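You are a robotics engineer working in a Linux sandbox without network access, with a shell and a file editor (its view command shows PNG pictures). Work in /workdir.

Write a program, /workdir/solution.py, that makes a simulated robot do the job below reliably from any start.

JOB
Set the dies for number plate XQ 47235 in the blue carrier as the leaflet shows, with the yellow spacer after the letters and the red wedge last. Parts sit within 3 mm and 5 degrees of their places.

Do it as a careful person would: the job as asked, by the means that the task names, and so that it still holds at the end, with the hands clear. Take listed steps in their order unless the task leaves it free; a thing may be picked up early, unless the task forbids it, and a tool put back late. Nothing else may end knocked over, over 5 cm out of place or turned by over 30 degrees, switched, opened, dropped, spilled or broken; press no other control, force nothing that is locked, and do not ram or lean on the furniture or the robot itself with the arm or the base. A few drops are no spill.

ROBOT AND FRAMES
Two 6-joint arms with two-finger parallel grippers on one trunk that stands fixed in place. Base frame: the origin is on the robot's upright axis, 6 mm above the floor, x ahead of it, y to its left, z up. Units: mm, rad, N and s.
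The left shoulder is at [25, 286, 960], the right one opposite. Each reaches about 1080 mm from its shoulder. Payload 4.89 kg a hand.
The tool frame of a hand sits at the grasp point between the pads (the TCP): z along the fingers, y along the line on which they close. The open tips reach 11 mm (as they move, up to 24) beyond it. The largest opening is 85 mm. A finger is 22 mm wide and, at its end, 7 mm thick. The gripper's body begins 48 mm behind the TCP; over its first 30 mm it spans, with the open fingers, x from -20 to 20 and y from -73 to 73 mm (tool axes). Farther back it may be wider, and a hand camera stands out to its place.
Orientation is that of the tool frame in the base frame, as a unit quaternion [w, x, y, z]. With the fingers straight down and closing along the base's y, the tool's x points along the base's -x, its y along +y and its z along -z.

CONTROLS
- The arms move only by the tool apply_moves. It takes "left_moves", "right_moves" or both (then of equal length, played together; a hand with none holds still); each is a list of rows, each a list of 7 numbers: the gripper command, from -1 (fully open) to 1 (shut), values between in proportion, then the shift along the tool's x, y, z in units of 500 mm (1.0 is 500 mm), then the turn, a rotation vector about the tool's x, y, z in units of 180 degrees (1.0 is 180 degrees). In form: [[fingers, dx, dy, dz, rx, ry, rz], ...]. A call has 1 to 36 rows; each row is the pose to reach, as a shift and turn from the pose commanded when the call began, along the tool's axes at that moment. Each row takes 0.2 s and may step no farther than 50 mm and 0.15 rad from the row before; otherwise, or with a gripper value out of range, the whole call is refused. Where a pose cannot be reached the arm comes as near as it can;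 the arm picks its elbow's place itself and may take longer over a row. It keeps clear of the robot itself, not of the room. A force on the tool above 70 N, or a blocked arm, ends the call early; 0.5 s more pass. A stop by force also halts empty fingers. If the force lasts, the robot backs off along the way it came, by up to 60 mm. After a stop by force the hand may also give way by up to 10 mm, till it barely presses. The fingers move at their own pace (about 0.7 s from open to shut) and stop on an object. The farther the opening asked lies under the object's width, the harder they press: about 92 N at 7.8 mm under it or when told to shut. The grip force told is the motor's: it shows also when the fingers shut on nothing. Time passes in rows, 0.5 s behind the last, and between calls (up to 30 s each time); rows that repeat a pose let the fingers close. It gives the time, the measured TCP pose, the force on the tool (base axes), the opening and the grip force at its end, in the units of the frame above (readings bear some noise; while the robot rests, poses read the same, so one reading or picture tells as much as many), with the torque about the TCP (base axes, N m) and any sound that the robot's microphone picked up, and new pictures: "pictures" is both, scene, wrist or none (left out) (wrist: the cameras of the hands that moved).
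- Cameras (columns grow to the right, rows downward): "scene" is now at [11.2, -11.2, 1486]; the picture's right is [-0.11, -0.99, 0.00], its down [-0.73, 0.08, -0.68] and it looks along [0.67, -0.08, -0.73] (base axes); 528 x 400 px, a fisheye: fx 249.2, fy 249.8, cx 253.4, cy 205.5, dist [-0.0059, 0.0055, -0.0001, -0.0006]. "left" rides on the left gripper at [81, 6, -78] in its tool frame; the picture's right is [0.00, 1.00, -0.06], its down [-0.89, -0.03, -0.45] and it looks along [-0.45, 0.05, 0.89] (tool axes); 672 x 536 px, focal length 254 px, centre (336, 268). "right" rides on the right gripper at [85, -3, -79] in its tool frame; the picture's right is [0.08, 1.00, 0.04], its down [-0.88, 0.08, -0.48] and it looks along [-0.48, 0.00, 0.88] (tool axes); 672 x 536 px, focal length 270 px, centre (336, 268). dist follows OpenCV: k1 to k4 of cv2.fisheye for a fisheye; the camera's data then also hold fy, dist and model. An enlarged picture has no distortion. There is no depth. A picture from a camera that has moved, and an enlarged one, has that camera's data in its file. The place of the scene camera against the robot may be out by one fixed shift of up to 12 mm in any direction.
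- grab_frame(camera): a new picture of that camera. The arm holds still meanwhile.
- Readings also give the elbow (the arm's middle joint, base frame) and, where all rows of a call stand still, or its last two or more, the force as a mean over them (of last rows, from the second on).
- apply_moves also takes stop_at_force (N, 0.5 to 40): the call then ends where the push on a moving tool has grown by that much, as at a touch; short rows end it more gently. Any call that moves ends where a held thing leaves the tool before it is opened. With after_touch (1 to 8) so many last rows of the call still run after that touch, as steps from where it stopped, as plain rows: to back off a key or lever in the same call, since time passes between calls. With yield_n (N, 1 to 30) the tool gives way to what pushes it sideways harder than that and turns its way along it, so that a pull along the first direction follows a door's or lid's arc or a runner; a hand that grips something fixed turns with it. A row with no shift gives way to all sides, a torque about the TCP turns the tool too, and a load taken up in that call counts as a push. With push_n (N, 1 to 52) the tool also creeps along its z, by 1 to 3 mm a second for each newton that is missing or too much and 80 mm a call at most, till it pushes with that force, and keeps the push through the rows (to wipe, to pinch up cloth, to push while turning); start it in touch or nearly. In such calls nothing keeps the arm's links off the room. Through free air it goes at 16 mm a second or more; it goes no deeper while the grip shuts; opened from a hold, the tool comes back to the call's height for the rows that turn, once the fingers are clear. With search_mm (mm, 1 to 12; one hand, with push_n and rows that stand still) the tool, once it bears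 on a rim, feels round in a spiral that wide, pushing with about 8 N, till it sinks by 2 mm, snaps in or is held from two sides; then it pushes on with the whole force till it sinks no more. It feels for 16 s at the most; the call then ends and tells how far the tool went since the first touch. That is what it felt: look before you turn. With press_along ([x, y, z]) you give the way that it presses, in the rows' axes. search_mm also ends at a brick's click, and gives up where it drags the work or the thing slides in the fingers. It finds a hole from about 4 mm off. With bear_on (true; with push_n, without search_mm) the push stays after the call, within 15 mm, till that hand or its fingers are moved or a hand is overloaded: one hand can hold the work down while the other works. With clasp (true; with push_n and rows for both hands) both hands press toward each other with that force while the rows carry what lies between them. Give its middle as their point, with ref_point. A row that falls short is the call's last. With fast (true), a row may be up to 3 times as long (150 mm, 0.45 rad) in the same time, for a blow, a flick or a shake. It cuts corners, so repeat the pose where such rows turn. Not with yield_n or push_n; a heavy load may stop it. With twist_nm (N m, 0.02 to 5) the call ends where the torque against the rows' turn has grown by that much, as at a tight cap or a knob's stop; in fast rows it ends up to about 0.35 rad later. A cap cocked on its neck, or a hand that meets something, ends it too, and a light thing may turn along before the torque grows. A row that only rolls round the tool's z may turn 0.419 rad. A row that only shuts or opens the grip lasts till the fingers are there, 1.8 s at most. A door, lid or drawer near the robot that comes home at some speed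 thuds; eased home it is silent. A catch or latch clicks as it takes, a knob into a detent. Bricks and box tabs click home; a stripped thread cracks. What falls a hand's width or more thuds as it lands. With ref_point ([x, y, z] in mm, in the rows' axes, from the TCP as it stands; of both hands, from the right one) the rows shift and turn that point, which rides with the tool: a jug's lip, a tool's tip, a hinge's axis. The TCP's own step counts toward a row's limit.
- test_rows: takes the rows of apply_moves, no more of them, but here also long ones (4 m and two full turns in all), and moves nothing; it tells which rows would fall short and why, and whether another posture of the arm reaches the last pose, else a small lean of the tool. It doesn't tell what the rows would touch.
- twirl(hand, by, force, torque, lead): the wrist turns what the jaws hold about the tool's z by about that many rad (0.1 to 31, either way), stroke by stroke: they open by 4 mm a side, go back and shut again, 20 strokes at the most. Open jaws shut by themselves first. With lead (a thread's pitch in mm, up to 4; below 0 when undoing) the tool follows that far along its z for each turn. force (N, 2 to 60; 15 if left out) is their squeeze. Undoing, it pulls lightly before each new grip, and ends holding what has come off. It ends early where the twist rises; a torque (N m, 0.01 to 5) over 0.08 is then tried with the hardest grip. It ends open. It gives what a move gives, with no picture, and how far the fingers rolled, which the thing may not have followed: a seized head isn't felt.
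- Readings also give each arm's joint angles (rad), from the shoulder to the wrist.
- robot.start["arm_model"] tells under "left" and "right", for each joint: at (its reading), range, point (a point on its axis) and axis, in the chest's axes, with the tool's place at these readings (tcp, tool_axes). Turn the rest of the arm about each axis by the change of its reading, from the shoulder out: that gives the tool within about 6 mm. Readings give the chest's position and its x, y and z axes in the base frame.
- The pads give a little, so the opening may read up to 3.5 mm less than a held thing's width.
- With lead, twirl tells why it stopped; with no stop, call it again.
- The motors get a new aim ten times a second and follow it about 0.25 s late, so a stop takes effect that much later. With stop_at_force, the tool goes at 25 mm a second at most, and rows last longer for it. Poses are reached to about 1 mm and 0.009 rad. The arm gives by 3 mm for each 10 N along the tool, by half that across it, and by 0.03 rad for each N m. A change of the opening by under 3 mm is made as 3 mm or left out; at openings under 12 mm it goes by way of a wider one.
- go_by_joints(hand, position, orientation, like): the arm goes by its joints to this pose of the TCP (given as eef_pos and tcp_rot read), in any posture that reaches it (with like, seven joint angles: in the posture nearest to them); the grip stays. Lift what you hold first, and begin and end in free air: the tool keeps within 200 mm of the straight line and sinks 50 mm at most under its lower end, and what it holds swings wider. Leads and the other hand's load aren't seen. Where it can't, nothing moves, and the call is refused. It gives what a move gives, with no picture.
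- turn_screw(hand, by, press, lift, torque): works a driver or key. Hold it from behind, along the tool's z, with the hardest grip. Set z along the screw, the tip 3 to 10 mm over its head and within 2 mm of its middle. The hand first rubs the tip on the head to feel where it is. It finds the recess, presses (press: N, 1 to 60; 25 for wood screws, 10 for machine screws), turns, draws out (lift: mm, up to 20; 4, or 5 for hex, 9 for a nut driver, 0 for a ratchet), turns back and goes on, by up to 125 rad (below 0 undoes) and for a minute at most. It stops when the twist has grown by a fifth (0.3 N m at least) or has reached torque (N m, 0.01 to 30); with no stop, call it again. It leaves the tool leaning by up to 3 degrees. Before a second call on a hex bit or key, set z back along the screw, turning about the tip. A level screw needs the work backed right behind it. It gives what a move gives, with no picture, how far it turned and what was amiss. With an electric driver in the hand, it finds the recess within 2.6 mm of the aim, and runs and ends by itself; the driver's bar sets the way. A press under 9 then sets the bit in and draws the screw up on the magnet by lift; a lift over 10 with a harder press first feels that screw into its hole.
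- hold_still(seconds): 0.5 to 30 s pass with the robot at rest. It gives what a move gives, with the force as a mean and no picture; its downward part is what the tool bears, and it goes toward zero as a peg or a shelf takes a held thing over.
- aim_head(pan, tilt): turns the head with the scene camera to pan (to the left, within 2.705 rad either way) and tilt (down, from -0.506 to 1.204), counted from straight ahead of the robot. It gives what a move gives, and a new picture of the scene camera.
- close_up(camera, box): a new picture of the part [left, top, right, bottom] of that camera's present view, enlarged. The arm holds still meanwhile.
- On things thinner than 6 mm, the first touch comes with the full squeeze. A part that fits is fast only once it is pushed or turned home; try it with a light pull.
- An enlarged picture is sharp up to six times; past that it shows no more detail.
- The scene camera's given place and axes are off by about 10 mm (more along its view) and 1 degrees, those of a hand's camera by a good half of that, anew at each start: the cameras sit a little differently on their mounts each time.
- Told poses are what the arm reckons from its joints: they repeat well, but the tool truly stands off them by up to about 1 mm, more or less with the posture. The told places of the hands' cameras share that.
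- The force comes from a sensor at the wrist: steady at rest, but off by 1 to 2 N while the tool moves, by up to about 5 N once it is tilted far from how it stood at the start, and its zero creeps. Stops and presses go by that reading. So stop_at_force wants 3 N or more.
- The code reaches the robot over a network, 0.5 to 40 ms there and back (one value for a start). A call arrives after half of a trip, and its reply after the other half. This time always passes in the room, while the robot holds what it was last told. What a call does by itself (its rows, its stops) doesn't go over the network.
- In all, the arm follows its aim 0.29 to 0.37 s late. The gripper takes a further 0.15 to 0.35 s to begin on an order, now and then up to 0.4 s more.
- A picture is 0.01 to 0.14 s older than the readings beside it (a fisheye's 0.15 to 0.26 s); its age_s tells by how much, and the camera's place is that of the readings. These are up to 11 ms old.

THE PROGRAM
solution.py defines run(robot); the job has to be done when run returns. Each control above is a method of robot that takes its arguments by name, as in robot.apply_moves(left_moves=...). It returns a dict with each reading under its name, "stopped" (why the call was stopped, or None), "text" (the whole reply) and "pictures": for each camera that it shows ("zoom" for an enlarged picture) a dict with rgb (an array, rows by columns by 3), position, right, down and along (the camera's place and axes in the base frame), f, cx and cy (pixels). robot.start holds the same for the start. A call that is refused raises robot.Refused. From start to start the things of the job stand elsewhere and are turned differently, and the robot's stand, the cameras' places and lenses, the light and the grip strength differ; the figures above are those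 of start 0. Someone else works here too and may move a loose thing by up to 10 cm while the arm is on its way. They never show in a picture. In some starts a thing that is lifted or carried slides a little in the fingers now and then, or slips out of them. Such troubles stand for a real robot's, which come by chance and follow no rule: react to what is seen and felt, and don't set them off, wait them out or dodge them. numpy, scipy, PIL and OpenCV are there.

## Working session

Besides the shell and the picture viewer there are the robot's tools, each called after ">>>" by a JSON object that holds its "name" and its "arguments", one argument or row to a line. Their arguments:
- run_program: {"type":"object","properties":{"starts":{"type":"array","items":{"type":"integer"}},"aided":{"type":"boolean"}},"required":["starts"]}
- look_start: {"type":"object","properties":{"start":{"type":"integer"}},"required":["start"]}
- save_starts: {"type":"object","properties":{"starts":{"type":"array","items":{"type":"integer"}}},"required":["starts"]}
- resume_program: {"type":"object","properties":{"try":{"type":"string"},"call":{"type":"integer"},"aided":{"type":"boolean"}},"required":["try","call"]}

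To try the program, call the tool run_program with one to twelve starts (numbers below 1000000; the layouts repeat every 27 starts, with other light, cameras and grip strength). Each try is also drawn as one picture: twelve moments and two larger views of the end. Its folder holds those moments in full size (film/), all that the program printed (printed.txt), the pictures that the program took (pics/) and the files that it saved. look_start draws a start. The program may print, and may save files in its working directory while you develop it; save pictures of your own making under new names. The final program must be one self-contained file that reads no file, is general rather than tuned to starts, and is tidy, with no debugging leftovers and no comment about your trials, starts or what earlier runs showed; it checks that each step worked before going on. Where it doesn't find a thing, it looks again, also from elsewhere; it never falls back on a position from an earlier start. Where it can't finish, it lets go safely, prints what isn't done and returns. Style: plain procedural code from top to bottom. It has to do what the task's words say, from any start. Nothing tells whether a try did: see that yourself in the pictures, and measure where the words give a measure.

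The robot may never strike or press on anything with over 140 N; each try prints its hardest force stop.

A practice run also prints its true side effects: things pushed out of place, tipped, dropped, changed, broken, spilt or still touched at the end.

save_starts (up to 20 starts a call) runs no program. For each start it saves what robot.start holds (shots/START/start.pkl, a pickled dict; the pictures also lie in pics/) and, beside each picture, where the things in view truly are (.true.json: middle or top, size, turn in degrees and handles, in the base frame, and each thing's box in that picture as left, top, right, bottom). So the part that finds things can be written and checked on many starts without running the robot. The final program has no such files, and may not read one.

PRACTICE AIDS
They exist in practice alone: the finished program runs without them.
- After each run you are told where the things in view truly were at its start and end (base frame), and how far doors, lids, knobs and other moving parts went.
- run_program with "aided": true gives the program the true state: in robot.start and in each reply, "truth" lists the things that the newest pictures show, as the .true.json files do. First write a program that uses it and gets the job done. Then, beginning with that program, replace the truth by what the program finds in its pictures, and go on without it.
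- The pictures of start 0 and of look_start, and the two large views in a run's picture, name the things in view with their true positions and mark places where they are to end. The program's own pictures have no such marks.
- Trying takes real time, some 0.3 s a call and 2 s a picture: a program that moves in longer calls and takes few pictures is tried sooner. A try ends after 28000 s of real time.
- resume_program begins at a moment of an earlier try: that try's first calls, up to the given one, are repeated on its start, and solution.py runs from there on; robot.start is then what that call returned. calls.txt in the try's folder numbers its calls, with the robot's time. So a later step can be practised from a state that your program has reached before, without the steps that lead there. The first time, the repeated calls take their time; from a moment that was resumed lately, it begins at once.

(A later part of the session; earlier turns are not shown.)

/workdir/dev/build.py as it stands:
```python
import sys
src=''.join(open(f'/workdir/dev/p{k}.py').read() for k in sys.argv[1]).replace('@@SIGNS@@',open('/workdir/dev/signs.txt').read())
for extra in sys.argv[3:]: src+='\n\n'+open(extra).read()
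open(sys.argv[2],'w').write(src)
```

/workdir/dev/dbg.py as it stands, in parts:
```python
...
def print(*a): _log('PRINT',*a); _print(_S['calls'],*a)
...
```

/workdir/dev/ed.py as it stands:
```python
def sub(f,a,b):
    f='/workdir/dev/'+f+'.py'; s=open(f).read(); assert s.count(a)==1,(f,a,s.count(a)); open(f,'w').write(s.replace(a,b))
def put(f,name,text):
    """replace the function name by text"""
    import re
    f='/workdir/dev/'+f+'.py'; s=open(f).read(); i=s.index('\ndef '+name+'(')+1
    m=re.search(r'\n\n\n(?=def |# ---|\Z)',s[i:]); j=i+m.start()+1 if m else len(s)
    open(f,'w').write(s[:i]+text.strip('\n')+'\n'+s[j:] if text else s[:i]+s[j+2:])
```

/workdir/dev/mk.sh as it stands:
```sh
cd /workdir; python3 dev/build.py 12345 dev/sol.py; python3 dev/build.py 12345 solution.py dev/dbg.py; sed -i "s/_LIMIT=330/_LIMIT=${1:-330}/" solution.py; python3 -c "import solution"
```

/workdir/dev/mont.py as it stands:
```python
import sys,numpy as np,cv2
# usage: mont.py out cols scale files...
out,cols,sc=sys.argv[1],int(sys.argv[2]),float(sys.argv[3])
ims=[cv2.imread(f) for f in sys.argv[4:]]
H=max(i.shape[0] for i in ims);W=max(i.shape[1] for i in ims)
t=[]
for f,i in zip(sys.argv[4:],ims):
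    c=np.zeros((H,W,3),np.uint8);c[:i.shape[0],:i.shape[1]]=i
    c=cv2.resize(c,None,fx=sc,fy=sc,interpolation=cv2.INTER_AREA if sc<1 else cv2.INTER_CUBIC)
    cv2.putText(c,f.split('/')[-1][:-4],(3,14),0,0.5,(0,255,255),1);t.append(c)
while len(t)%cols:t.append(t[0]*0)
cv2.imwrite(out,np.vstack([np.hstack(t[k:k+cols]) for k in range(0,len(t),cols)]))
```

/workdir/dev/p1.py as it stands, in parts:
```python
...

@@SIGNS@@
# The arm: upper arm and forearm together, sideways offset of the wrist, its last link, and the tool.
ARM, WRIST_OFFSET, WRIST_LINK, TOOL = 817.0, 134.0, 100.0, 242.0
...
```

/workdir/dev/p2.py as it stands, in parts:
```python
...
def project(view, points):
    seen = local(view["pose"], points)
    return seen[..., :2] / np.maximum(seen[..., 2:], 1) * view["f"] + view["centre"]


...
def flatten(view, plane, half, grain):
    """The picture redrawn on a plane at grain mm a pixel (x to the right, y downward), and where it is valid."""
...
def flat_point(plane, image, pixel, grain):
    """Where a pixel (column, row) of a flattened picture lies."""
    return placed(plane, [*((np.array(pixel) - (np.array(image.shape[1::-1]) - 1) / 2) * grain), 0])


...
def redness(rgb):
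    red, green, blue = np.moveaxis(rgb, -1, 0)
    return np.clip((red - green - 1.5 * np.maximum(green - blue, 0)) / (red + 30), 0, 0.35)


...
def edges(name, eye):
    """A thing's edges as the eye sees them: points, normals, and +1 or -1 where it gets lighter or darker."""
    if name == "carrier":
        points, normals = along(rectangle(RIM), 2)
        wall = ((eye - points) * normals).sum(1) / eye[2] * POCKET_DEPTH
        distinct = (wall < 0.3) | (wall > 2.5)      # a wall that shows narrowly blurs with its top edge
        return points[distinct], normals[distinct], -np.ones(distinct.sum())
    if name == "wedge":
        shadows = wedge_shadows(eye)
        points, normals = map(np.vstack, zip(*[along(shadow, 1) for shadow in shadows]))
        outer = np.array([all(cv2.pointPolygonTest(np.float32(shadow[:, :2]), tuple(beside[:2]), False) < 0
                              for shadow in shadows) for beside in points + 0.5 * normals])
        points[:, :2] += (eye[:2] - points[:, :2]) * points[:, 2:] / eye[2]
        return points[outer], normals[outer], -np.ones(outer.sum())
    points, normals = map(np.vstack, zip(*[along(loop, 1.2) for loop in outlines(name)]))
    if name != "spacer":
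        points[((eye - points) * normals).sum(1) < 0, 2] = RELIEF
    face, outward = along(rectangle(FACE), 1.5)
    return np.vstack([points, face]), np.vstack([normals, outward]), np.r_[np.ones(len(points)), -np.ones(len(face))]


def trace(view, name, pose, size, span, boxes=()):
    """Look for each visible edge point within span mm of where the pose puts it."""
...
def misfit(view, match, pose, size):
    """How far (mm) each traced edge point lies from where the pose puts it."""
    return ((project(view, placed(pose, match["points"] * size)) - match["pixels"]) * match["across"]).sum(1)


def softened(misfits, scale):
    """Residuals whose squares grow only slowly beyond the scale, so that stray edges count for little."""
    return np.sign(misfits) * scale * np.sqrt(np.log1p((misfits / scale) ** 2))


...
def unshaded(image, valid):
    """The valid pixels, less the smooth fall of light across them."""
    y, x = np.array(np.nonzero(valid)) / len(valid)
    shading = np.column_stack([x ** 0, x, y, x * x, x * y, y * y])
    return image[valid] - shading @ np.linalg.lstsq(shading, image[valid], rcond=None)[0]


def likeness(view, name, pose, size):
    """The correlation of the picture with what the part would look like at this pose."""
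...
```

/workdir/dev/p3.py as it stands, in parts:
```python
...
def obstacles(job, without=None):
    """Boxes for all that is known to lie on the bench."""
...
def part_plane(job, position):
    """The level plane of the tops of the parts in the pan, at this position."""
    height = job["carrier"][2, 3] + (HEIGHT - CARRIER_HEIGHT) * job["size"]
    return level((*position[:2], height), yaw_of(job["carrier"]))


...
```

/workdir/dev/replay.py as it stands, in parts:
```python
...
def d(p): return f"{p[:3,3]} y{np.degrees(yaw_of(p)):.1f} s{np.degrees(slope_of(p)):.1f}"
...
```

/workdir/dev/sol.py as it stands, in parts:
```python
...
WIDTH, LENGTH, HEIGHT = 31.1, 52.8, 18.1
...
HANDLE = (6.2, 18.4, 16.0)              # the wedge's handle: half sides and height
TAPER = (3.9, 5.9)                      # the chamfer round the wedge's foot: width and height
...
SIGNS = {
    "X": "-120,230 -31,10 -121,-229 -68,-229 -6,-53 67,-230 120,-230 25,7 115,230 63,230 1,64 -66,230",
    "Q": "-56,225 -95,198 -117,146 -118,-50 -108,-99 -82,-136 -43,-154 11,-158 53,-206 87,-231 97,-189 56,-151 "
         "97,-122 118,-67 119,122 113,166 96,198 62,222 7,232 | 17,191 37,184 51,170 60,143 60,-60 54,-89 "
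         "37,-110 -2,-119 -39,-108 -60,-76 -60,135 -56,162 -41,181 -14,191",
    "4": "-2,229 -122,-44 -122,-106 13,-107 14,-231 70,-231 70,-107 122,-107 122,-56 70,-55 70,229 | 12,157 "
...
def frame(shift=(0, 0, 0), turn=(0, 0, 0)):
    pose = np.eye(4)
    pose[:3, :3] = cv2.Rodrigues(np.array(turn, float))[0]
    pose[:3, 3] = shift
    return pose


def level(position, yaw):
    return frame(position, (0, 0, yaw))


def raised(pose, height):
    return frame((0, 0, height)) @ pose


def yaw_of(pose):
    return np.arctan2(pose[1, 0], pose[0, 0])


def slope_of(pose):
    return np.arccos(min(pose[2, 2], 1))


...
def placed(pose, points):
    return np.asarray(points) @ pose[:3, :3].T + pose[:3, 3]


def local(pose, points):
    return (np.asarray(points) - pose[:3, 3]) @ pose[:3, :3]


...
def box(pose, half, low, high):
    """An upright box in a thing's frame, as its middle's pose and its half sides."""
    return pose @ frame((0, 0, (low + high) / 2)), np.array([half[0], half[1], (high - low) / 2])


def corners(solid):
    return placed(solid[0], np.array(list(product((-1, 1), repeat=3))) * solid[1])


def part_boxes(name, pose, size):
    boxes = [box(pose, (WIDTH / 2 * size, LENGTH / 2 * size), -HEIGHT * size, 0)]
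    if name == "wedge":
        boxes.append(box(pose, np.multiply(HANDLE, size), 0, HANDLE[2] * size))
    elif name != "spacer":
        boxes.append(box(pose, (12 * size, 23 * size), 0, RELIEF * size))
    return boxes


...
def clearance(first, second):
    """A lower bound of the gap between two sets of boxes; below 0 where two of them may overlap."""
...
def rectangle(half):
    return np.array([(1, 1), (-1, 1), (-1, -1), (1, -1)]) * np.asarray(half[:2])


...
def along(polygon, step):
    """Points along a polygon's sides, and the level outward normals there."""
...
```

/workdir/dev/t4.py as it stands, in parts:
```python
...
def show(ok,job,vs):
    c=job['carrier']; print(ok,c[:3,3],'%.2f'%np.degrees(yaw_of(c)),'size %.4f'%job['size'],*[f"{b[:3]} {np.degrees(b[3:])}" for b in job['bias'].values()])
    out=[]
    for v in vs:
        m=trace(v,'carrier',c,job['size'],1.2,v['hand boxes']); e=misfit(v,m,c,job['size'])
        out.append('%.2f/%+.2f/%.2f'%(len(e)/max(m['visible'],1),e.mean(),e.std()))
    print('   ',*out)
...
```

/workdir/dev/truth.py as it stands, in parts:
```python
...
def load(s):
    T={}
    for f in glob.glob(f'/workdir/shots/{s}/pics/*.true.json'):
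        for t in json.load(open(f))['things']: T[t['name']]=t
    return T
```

View /workdir/runs/013_start2/film.png

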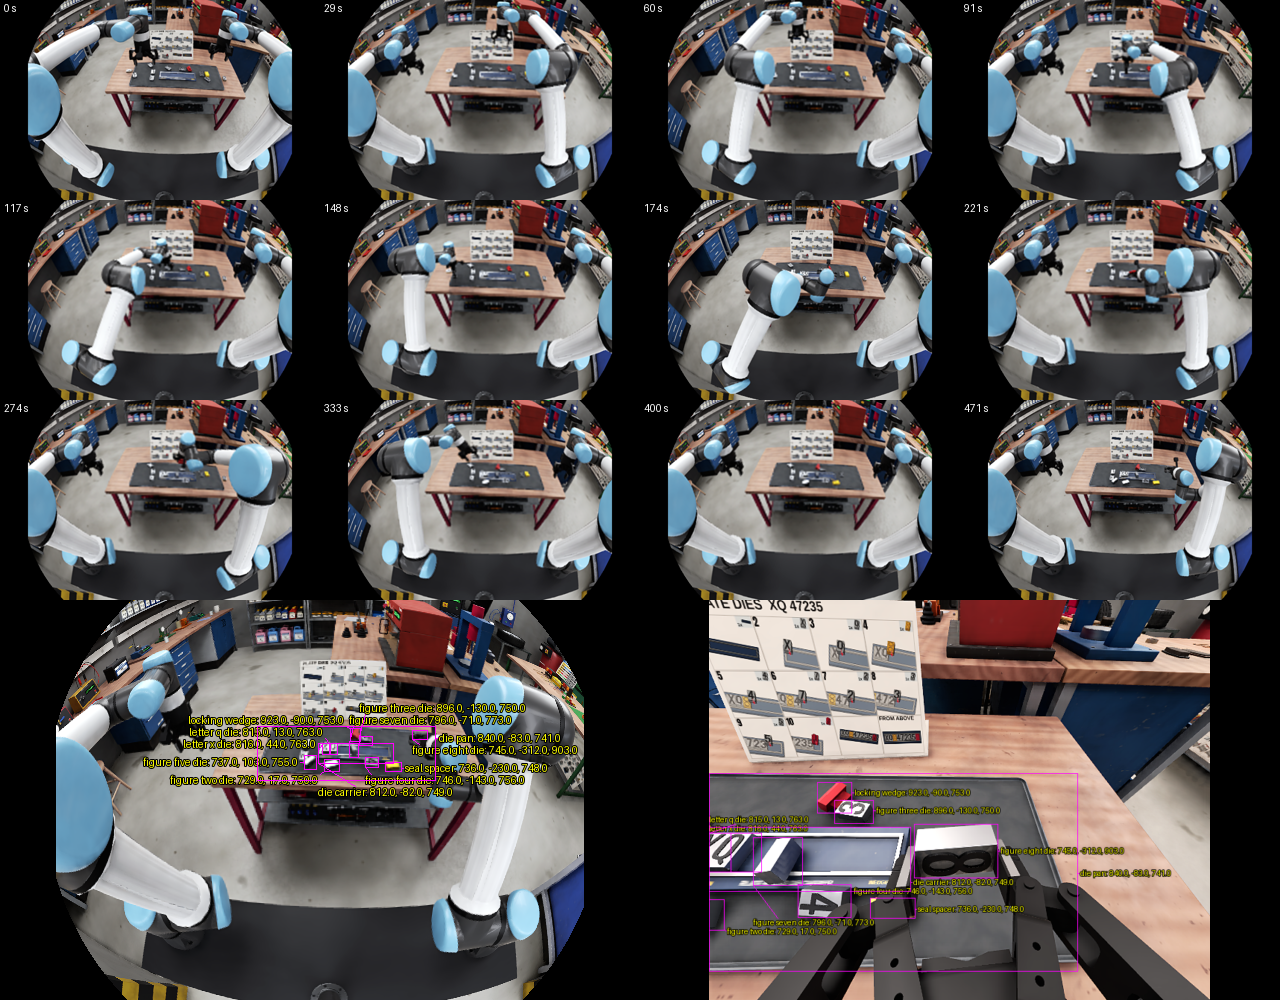

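```bash
cd /workdir && mkdir -p dev/data && for f in runs/013_start2/drop*.pkl; do cp $f dev/data/13_$(basename $f); done; cat > /tmp/b.py <<'E'
from replay import *
import pickle
rows=[]
for f in sorted(glob.glob('/workdir/dev/data/%s*.pkl'%sys.argv[1])):
    D=pickle.load(open(f,'rb')); ims=[]
    for v in D['views']:
        p=np.array(D['truth']['centre']); c=project(v,p); r=55*v['f']/local(v['pose'],p)[2]; k=130/r
        ims.append(cv2.warpAffine(v['rgb'],np.array([[k,0,130-k*c[0]],[0,k,130-k*c[1]]]),(260,260)))
    rows.append(np.vstack(ims))
cv2.imwrite('/tmp/m.png',np.hstack(rows)[...,::-1])
E
PYTHONPATH=$PYTHONPATH:dev python3 /tmp/b.py 13
```

```text
(no output)
```

View /tmp/m.png

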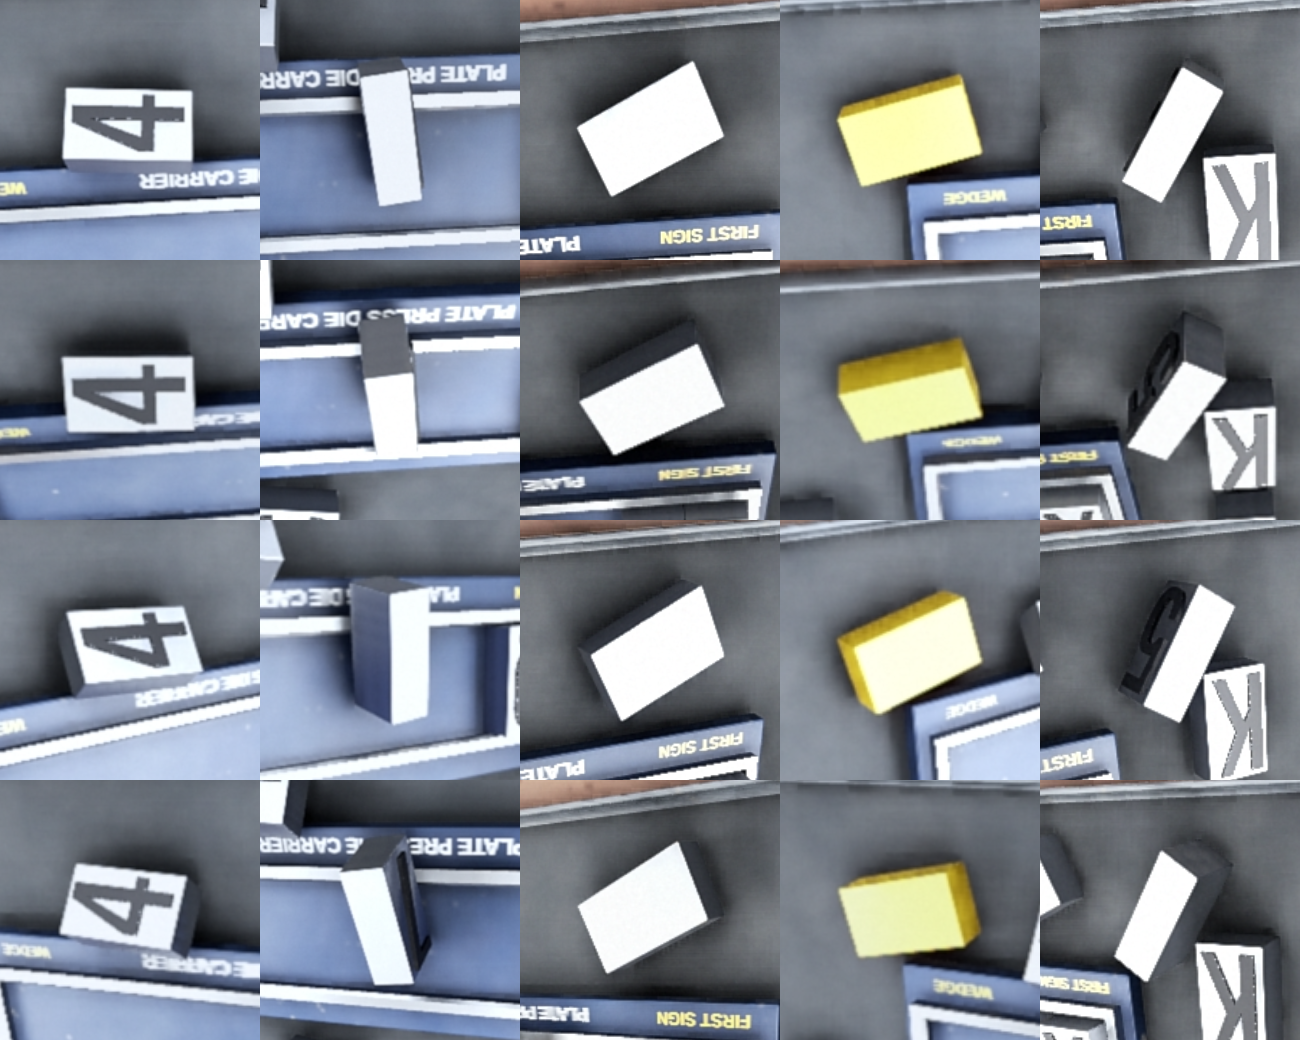

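```bash
cd /workdir && PYTHONPATH=dev python3 - <<'E'
from ed import *
sub('p1','''
@@SIGNS@@''','''
# A die's plain faces: the die's half sides with that face up, and the turn that brings it up.
PLAIN = {"back": ((WIDTH / 2, LENGTH / 2, HEIGHT / 2), (0, np.pi, 0)),
         "side": ((HEIGHT / 2, LENGTH / 2, WIDTH / 2), (0, np.pi / 2, 0)),
         "end": ((WIDTH / 2, HEIGHT / 2, LENGTH / 2), (np.pi / 2, 0, 0))}

@@SIGNS@@''')
sub('p1','''    return np.arccos(min(pose[2, 2], 1))
''','''    return np.arccos(np.clip(pose[2, 2], -1, 1))
''')
sub('p1','''def part_boxes(''','''def turned(pose, turn, size):
    """A part's pose after a turn about its middle."""
    middle = frame((0, 0, -HEIGHT / 2 * size))
    return pose @ middle @ frame(turn=turn) @ np.linalg.inv(middle)


def part_boxes(''')
sub('p2','''    if name == "wedge":
        shadows = wedge_shadows(eye)''','''    if name in PLAIN:
        points, normals = along(rectangle(np.subtract(PLAIN[name][0], 0.2)), 1)
        return points, normals, -np.ones(len(points))
    if name == "wedge":
        shadows = wedge_shadows(eye)''')
open('dev/p2.py','a').write('''# ---------------------------------------------------------------- finding a part that has tumbled

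def edge_maps(view, layers, half, bins):
    """For each direction in which the picture may get darker: where on each layer it does so, at 2 mm a cell."""
    maps = []
    for layer in layers:
        flat, valid = flatten(view, layer, (half, half), 1.0)
        grey = cv2.GaussianBlur(flat[..., 1], (0, 0), 0.7)
        strength, angle = cv2.cartToPolar(-cv2.Sobel(grey, -1, 1, 0), -cv2.Sobel(grey, -1, 0, 1))
        strength, angle = np.uint8(np.minimum(strength / 8, 15) * valid), np.int16(angle / (2 * np.pi) * bins)
        maps.append([cv2.dilate(strength * ((angle - k + 2) % bins < 4), np.ones((3, 3)))[::2, ::2]
                     for k in range(bins)])
    return np.stack(maps, axis=1)


def spot_faces(views, plane, size, boxes):
    """Search the free space over a plane for a light face that all views show. Gives (name, pose), the best first."""
    half, margin, bins, cell = 130, np.array([15, 15, 10]), 32, np.array([2.0, 2.0, 3.0])
    heights = np.arange(-44, 76, cell[2])
    maps = [edge_maps(view, [raised(plane, height) for height in heights], half, bins) for view in views]
    eyes = [local(plane, view["pose"][:3, 3]) for view in views]
    sides = np.arange(-half, half + 1, cell[0])[margin[0]:-margin[0]]
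    middles = np.stack(np.meshgrid(heights[margin[2]:-margin[2]], sides, sides, indexing="ij")[::-1], axis=-1)
    free = np.all([(np.abs(local(np.linalg.inv(plane) @ pose, middles)) > reach + 6).any(-1)
                   for pose, reach in boxes], axis=0)
    leans = [(x, y, 0) for x, y in product(np.arange(-3, 4) * 0.27, repeat=2) if np.hypot(x, y) < 0.87]
    spots = []
    for (name, (reach, _)), lean, yaw in product(PLAIN.items(), leans, np.arange(16) * np.pi / 16):
        face = frame(turn=lean) @ level((0, 0, reach[2] * size), yaw)
        outline = placed(face, np.c_[rectangle(reach) * size, np.zeros(4)])
        score = np.zeros(free.shape, np.uint16)
        for start, side in zip(outline, np.roll(outline, -1, axis=0) - outline):
            seen = [side - eye * side[2] / eye[2] for eye in eyes]
            evidence = sum(layers[round(np.arctan2(-x, y) / (2 * np.pi) * bins)] for layers, (x, y, _) in zip(maps, seen))
            for share in (0.12, 0.37, 0.63, 0.88):
                x, y, z = np.int32(np.round((start + side * share) / cell)) + margin
                score += evidence[z:z + len(free), y:y + len(sides), x:x + len(sides)]
        best = np.unravel_index((score * free).argmax(), free.shape)
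        spots.append((int(score[best]), name, plane @ frame(middles[best]) @ face))
    return [spot[1:] for spot in sorted(spots, key=lambda spot: -spot[0])]


def fit_face(views, name, pose, size, boxes):
    """The pose of a plain face that suits all views best, and the share of its edges that were found there."""
    def residuals(values, matches, span):
        trial = pose @ frame(values[:3], values[3:] / 20)
        misfits = [misfit(view, match, trial, size) for view, match in zip(views, matches)]
        return np.r_[softened(np.concatenate(misfits), span / 3), 0.1 * values]

    for span in (3.5, 2, 1.2):
        matches = [trace(view, name, pose, size, span, boxes) for view in views]
        change = least_squares(residuals, np.zeros(6), max_nfev=10, args=(matches, span)).x
        pose = pose @ frame(change[:3], change[3:] / 20)
    return pose, np.mean([len(match["points"]) for match in matches]) / len(edges(name, None)[0])


def plain(view, pose, half):
    """Whether a face shows no sign."""
    flat, valid = flatten(view, pose, np.subtract(half[:2], 2.5), 0.7)
    return valid.all() and unshaded(flat[..., 1], valid).std() < 0.06 * flat[..., 1].mean()


def find_tumbled_die(views, plane, size, boxes):
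    """The pose of a die or spacer that lies anyhow among the boxes, but for the side that its sign is on; or None."""
    fits = [(name, *fit_face(views, name, face, size, boxes)) for name, face in spot_faces(views, plane, size, boxes)[:25]]
    for name, face, share in sorted(fits, key=lambda result: -result[2]):
        reach, turn = PLAIN[name]
        pose = turned(face @ frame((0, 0, (HEIGHT / 2 - reach[2]) * size)), turn, size)
        if share > 0.7 and clearance(part_boxes("spacer", pose, size), boxes) > -5:
            return pose
    return None


def find_tumbled_wedge(views, plane, size):
    """The pose at which the wedge just fills its red patch in all views, or None."""
    normals, distances = [], []
    for view in views:
        flat, valid = flatten(view, plane, (150, 150), 0.5)
        patches = cv2.findContours(np.uint8((redness(flat) > 0.28) & valid), cv2.RETR_EXTERNAL, cv2.CHAIN_APPROX_SIMPLE)[0]
        patches = [patch for patch in patches if cv2.contourArea(patch) > 2000]
        if not patches:
            return None
        eye = view["pose"][:3, 3]
        hull = np.array([flat_point(plane, flat, pixel, 0.5) for pixel in max(patches, key=cv2.contourArea)[:, 0]])
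        for angle in np.arange(36) * np.pi / 18:
            extreme = hull[(hull @ (np.cos(angle), np.sin(angle), 0)).argmax()]
            normal = np.cross((-np.sin(angle), np.cos(angle), 0), eye - extreme)
            normals.append(normal / np.linalg.norm(normal))
            distances.append(normals[-1] @ eye)
    normals, points = np.array(normals), np.vstack(wedge_corners()) * size
    solver = np.linalg.pinv(normals)

    def gaps(pose):
        return distances - (normals @ placed(pose, points).T).max(1)

    def centred(turn):
        return np.r_[solver @ gaps(frame(turn=turn)), turn]

    def residuals(values):
        return softened(gaps(frame(values[:3], values[3:])), 1.0)

    guesses = sorted(map(centred, Rotation.random(3000, random_state=0).as_rotvec()),
                     key=lambda values: np.linalg.norm(residuals(values)))
    best = min((least_squares(residuals, guess, x_scale="jac") for guess in guesses[:20]), key=lambda result: result.cost)
    return frame(best.x[:3], best.x[3:]) if np.median(np.abs(best.fun)) < 0.7 else None


''')
put('p1','wedge_shadows','''
def wedge_corners():
    """The corners of the wedge's body, and those of its handle."""
    half, origin = np.array([WIDTH, LENGTH]) / 2, np.eye(4)
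    body = [corners(box(origin, half, TAPER[1] - HEIGHT, 0)), corners(box(origin, half - TAPER[0], -HEIGHT, 0))]
    return np.vstack(body), corners(box(origin, HANDLE, 0, HANDLE[2]))


def wedge_shadows(eye):
    """The outlines that the wedge's body and handle cast on its top's plane from the eye, with their heights."""
    shadows = []
    for points in wedge_corners():
        points[:, :2] = eye[:2] + (points[:, :2] - eye[:2]) * eye[2] / (eye[2] - points[:, 2:])
        shadows.append(points[cv2.convexHull(np.float32(points[:, :2]), returnPoints=False)[:, 0]])
    return shadows
''')
E
tail -c 300 dev/p2.py | cat -A | tail -4; bash dev/mk.sh; cat > dev/t5.py <<'E'
from replay import *
import pickle,time
for f in sorted(glob.glob('/workdir/dev/data/%s*.pkl'%sys.argv[1])):
    D=pickle.load(open(f,'rb')); job=D['job']; name=D['name']; t=D['truth']; job['parts'].pop(name,None); s=job['size']
    for v in D['views']: v['rgb']=np.float32(v['rgb'])
    plane=part_plane(job,D['pos']); boxes=obstacles(job); t0=time.time()
    print(f[-14:],name,t['centre'],t['yaw'],t['tilt'])
    if name=='wedge': p=find_tumbled_wedge(D['views'],plane,s); print('   ',p is not None and d(p@frame((0,0,-.9))),'%.1f s'%(time.time()-t0)); continue
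    spots=spot_faces(D['views'],plane,s,boxes); t1=time.time(); seen=[]
    for k,(n,face) in enumerate(spots[:25]):
        p,sh=fit_face(D['views'],n,face,s,boxes); reach,turn=PLAIN[n]; pose=turned(p@frame((0,0,(HEIGHT/2-reach[2])*s)),turn,s)
        if any(np.linalg.norm(p[:3,3]-q)<2 for q in seen): continue
        seen.append(p[:3,3])
        if len(seen)<4 or sh>.7: print('   ',k,n,d(pose@frame((0,0,-9))),'%.2f'%sh,'clear %.1f'%clearance(part_boxes('spacer',pose,s),boxes),[int(plain(v,p,np.multiply(reach,s))) for v in D['views']])
    print('    %.1f + %.1f s'%(t1-t0,time.time()-t1))
E
python3 dev/t5.py 13
```

```text
    best = min((least_squares(residuals, guess, x_scale="jac") for guess in guesses[:20]), key=lambda result: result.cost)$
    return frame(best.x[:3], best.x[3:]) if np.median(np.abs(best.fun)) < 0.7 else None$
$
$
a/13_drop0.pkl 4 [746.0, -143.0, 756.0] 175.0 33Traceback (most recent call last):
  File "/workdir/dev/t5.py", line 9, in <module>
    spots=spot_faces(D['views'],plane,s,boxes); t1=time.time(); seen=[]
  File "/workdir/dev/sol.py", line 524, in spot_faces
    score += evidence[z:z + len(free), y:y + len(sides), x:x + len(sides)]
ValueError: operands could not be broadcast together with shapes (20,101,101) (20,100,101) (20,101,101) 
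```

```bash
cd /workdir && sed -i 's/130, np.array(\[15, 15, 10\])/136, np.array([18, 18, 12])/; s/np.arange(-44, 76, cell\[2\])/np.arange(-50, 80, cell[2])/' dev/p2.py && bash dev/mk.sh && python3 dev/t5.py 13
```

```text
a/13_drop0.pkl 4 [746.0, -143.0, 756.0] 175.0 33
    0 back [ 746.8  -142.97  755.4 ] y174.6 s148.0 1.00 clear -4.3 [0, 0, 0, 0]
    2 side [ 757.15 -143.93  754.27] y-5.4 s53.0 0.88 clear -13.3 [0, 0, 0, 0]
    8 end [ 756.22 -132.37  742.93] y-2.6 s76.6 0.83 clear -27.7 [0, 0, 0, 0]
    20 end [ 758.19 -122.96  739.93] y-5.7 s96.5 0.83 clear -30.2 [0, 0, 0, 0]
    23 side [ 744.79 -142.8   746.4 ] y-5.5 s57.7 0.71 clear -10.4 [0, 0, 0, 0]
    4.0 + 1.0 s
a/13_drop2.pkl 7 [793.0, -73.0, 773.0] -1.0 89
    0 side [793.53 -73.3  772.85] y172.9 s92.3 0.97 clear -3.0 [1, 1, 1, 1]
    7 end [ 758.06 -126.83  740.4 ] y-5.3 s89.6 0.70 clear -29.0 [0, 0, 0, 0]
    13 end [802.25 -71.87 760.36] y5.0 s92.6 0.79 clear -20.5 [1, 1, 1, 1]
    21 end [781.68 -73.93 763.99] y5.6 s92.4 0.79 clear -22.8 [1, 1, 1, 1]
    3.7 + 1.0 s
a/13_drop3.pkl 2 [729.0, 17.0, 750.0] 22.0 180
    0 back [729.03  17.09 750.64] y-158.2 s179.3 1.00 clear 2.6 [1, 1, 1, 1]
    16 side [735.2   19.52 744.19] y-9.9 s89.6 0.63 clear -10.3 [1, 1, 1, 1]
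    17 side [723.06  14.7  744.16] y10.6 s89.2 0.63 clear -10.3 [1, 1, 1, 1]
    3.7 + 1.1 s
a/13_drop5.pkl spacer [736.0, -230.0, 748.0] 11.0 180
    0 back [ 736.11 -229.67  748.25] y-169.1 s178.0 1.00 clear -0.1 [1, 1, 1, 1]
    21 side [ 742.31 -228.46  741.96] y-147.9 s90.9 0.63 clear -12.6 [1, 1, 1, 1]
    3.7 + 1.1 s
a/13_drop6.pkl 5 [737.0, 103.0, 755.0] -4.0 90
    0 side [737.58 105.32 755.21] y51.5 s85.4 1.00 clear 0.1 [1, 1, 1, 1]
    11 end [730.01 111.81 744.4 ] y-35.7 s94.9 0.82 clear -21.9 [1, 1, 1, 1]
    12 end [746.43 100.05 744.5 ] y-34.9 s94.7 0.82 clear -21.6 [1, 1, 1, 1]
    3.7 + 1.0 s
```

```bash
cd /workdir && PYTHONPATH=dev python3 - <<'E'
from ed import *
sub('p2','''        reach, turn = PLAIN[name]
        pose = turned(face''','''        reach, turn = PLAIN[name]
        if slope_of(face) < 0.1:
            face = level(face[:3, 3], yaw_of(face))
        pose = turned(face''')
sub('p2','share > 0.7 and clearance(part_boxes("spacer", pose, size), boxes) > -5','share > 0.72 and clearance(part_boxes("spacer", pose, size), boxes) > -8')
E
bash dev/mk.sh; cat > /tmp/b.py <<'E'
from replay import *
import pickle,time
for f in sorted(glob.glob('/workdir/dev/data/%s*.pkl'%sys.argv[1])):
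    D=pickle.load(open(f,'rb')); job=D['job']; name=D['name']; t=D['truth']; job['parts'].pop(name,None); s=job['size']
    for v in D['views']: v['rgb']=np.float32(v['rgb'])
    plane=part_plane(job,D['pos']); boxes=obstacles(job); t0=time.time()
    p=find_tumbled_die(D['views'],plane,s,boxes)
    print(f[-14:],name,t['centre'],t['yaw'],t['tilt'],d(p@frame((0,0,-9))))
    for turn in ((0,0,0),(0,0,np.pi),(np.pi,0,0),(0,np.pi,0)):
        q=turned(p,turn,s); out=[]
        for v in D['views']:
            e=local(q,v['pose'][:3,3]); c=e[2]/np.linalg.norm(e)
            if c>0.1: out.append('c%.2f L%.2f'%(c,likeness(v,name,q,s)))
        print('    ',*out)
E
PYTHONPATH=$PYTHONPATH:dev python3 /tmp/b.py 13
```

```text
a/13_drop0.pkl 4 [746.0, -143.0, 756.0] 175.0 33 [ 746.8  -142.97  755.4 ] y174.6 s148.0
    
    
     c0.93 L0.98 c0.98 L0.98 c0.84 L0.97 c0.84 L0.98
     c0.93 L-0.28 c0.98 L-0.27 c0.84 L-0.29 c0.84 L-0.33
a/13_drop2.pkl 7 [793.0, -73.0, 773.0] -1.0 89 [793.54 -73.29 772.86] y172.5 s92.3
     c0.50 L-0.19
     c0.50 L-0.23
     c0.37 L-0.22
     c0.37 L0.37
a/13_drop3.pkl 2 [729.0, 17.0, 750.0] 22.0 180 [728.91  17.09 750.64] y-158.2 s180.0
    
    
     c1.00 L0.08 c0.81 L0.03 c0.89 L-0.04 c0.88 L0.01
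     c1.00 L-0.04 c0.81 L-0.09 c0.89 L0.05 c0.88 L-0.13
a/13_drop5.pkl spacer [736.0, -230.0, 748.0] 11.0 180 [ 735.8  -229.72  748.25] y-169.1 s180.0
    
    
     c0.95 L-0.01 c0.68 L-0.06 c0.85 L-0.05 c0.82 L-0.14
     c0.95 L-0.01 c0.68 L-0.06 c0.85 L-0.05 c0.82 L-0.14
a/13_drop6.pkl 5 [737.0, 103.0, 755.0] -4.0 90 [736.81 104.35 755.16] y54.7 s90.0
     c0.31 L0.26
     c0.31 L0.19
     c0.28 L0.51 c0.41 L0.68
     c0.28 L0.36 c0.41 L0.33
```

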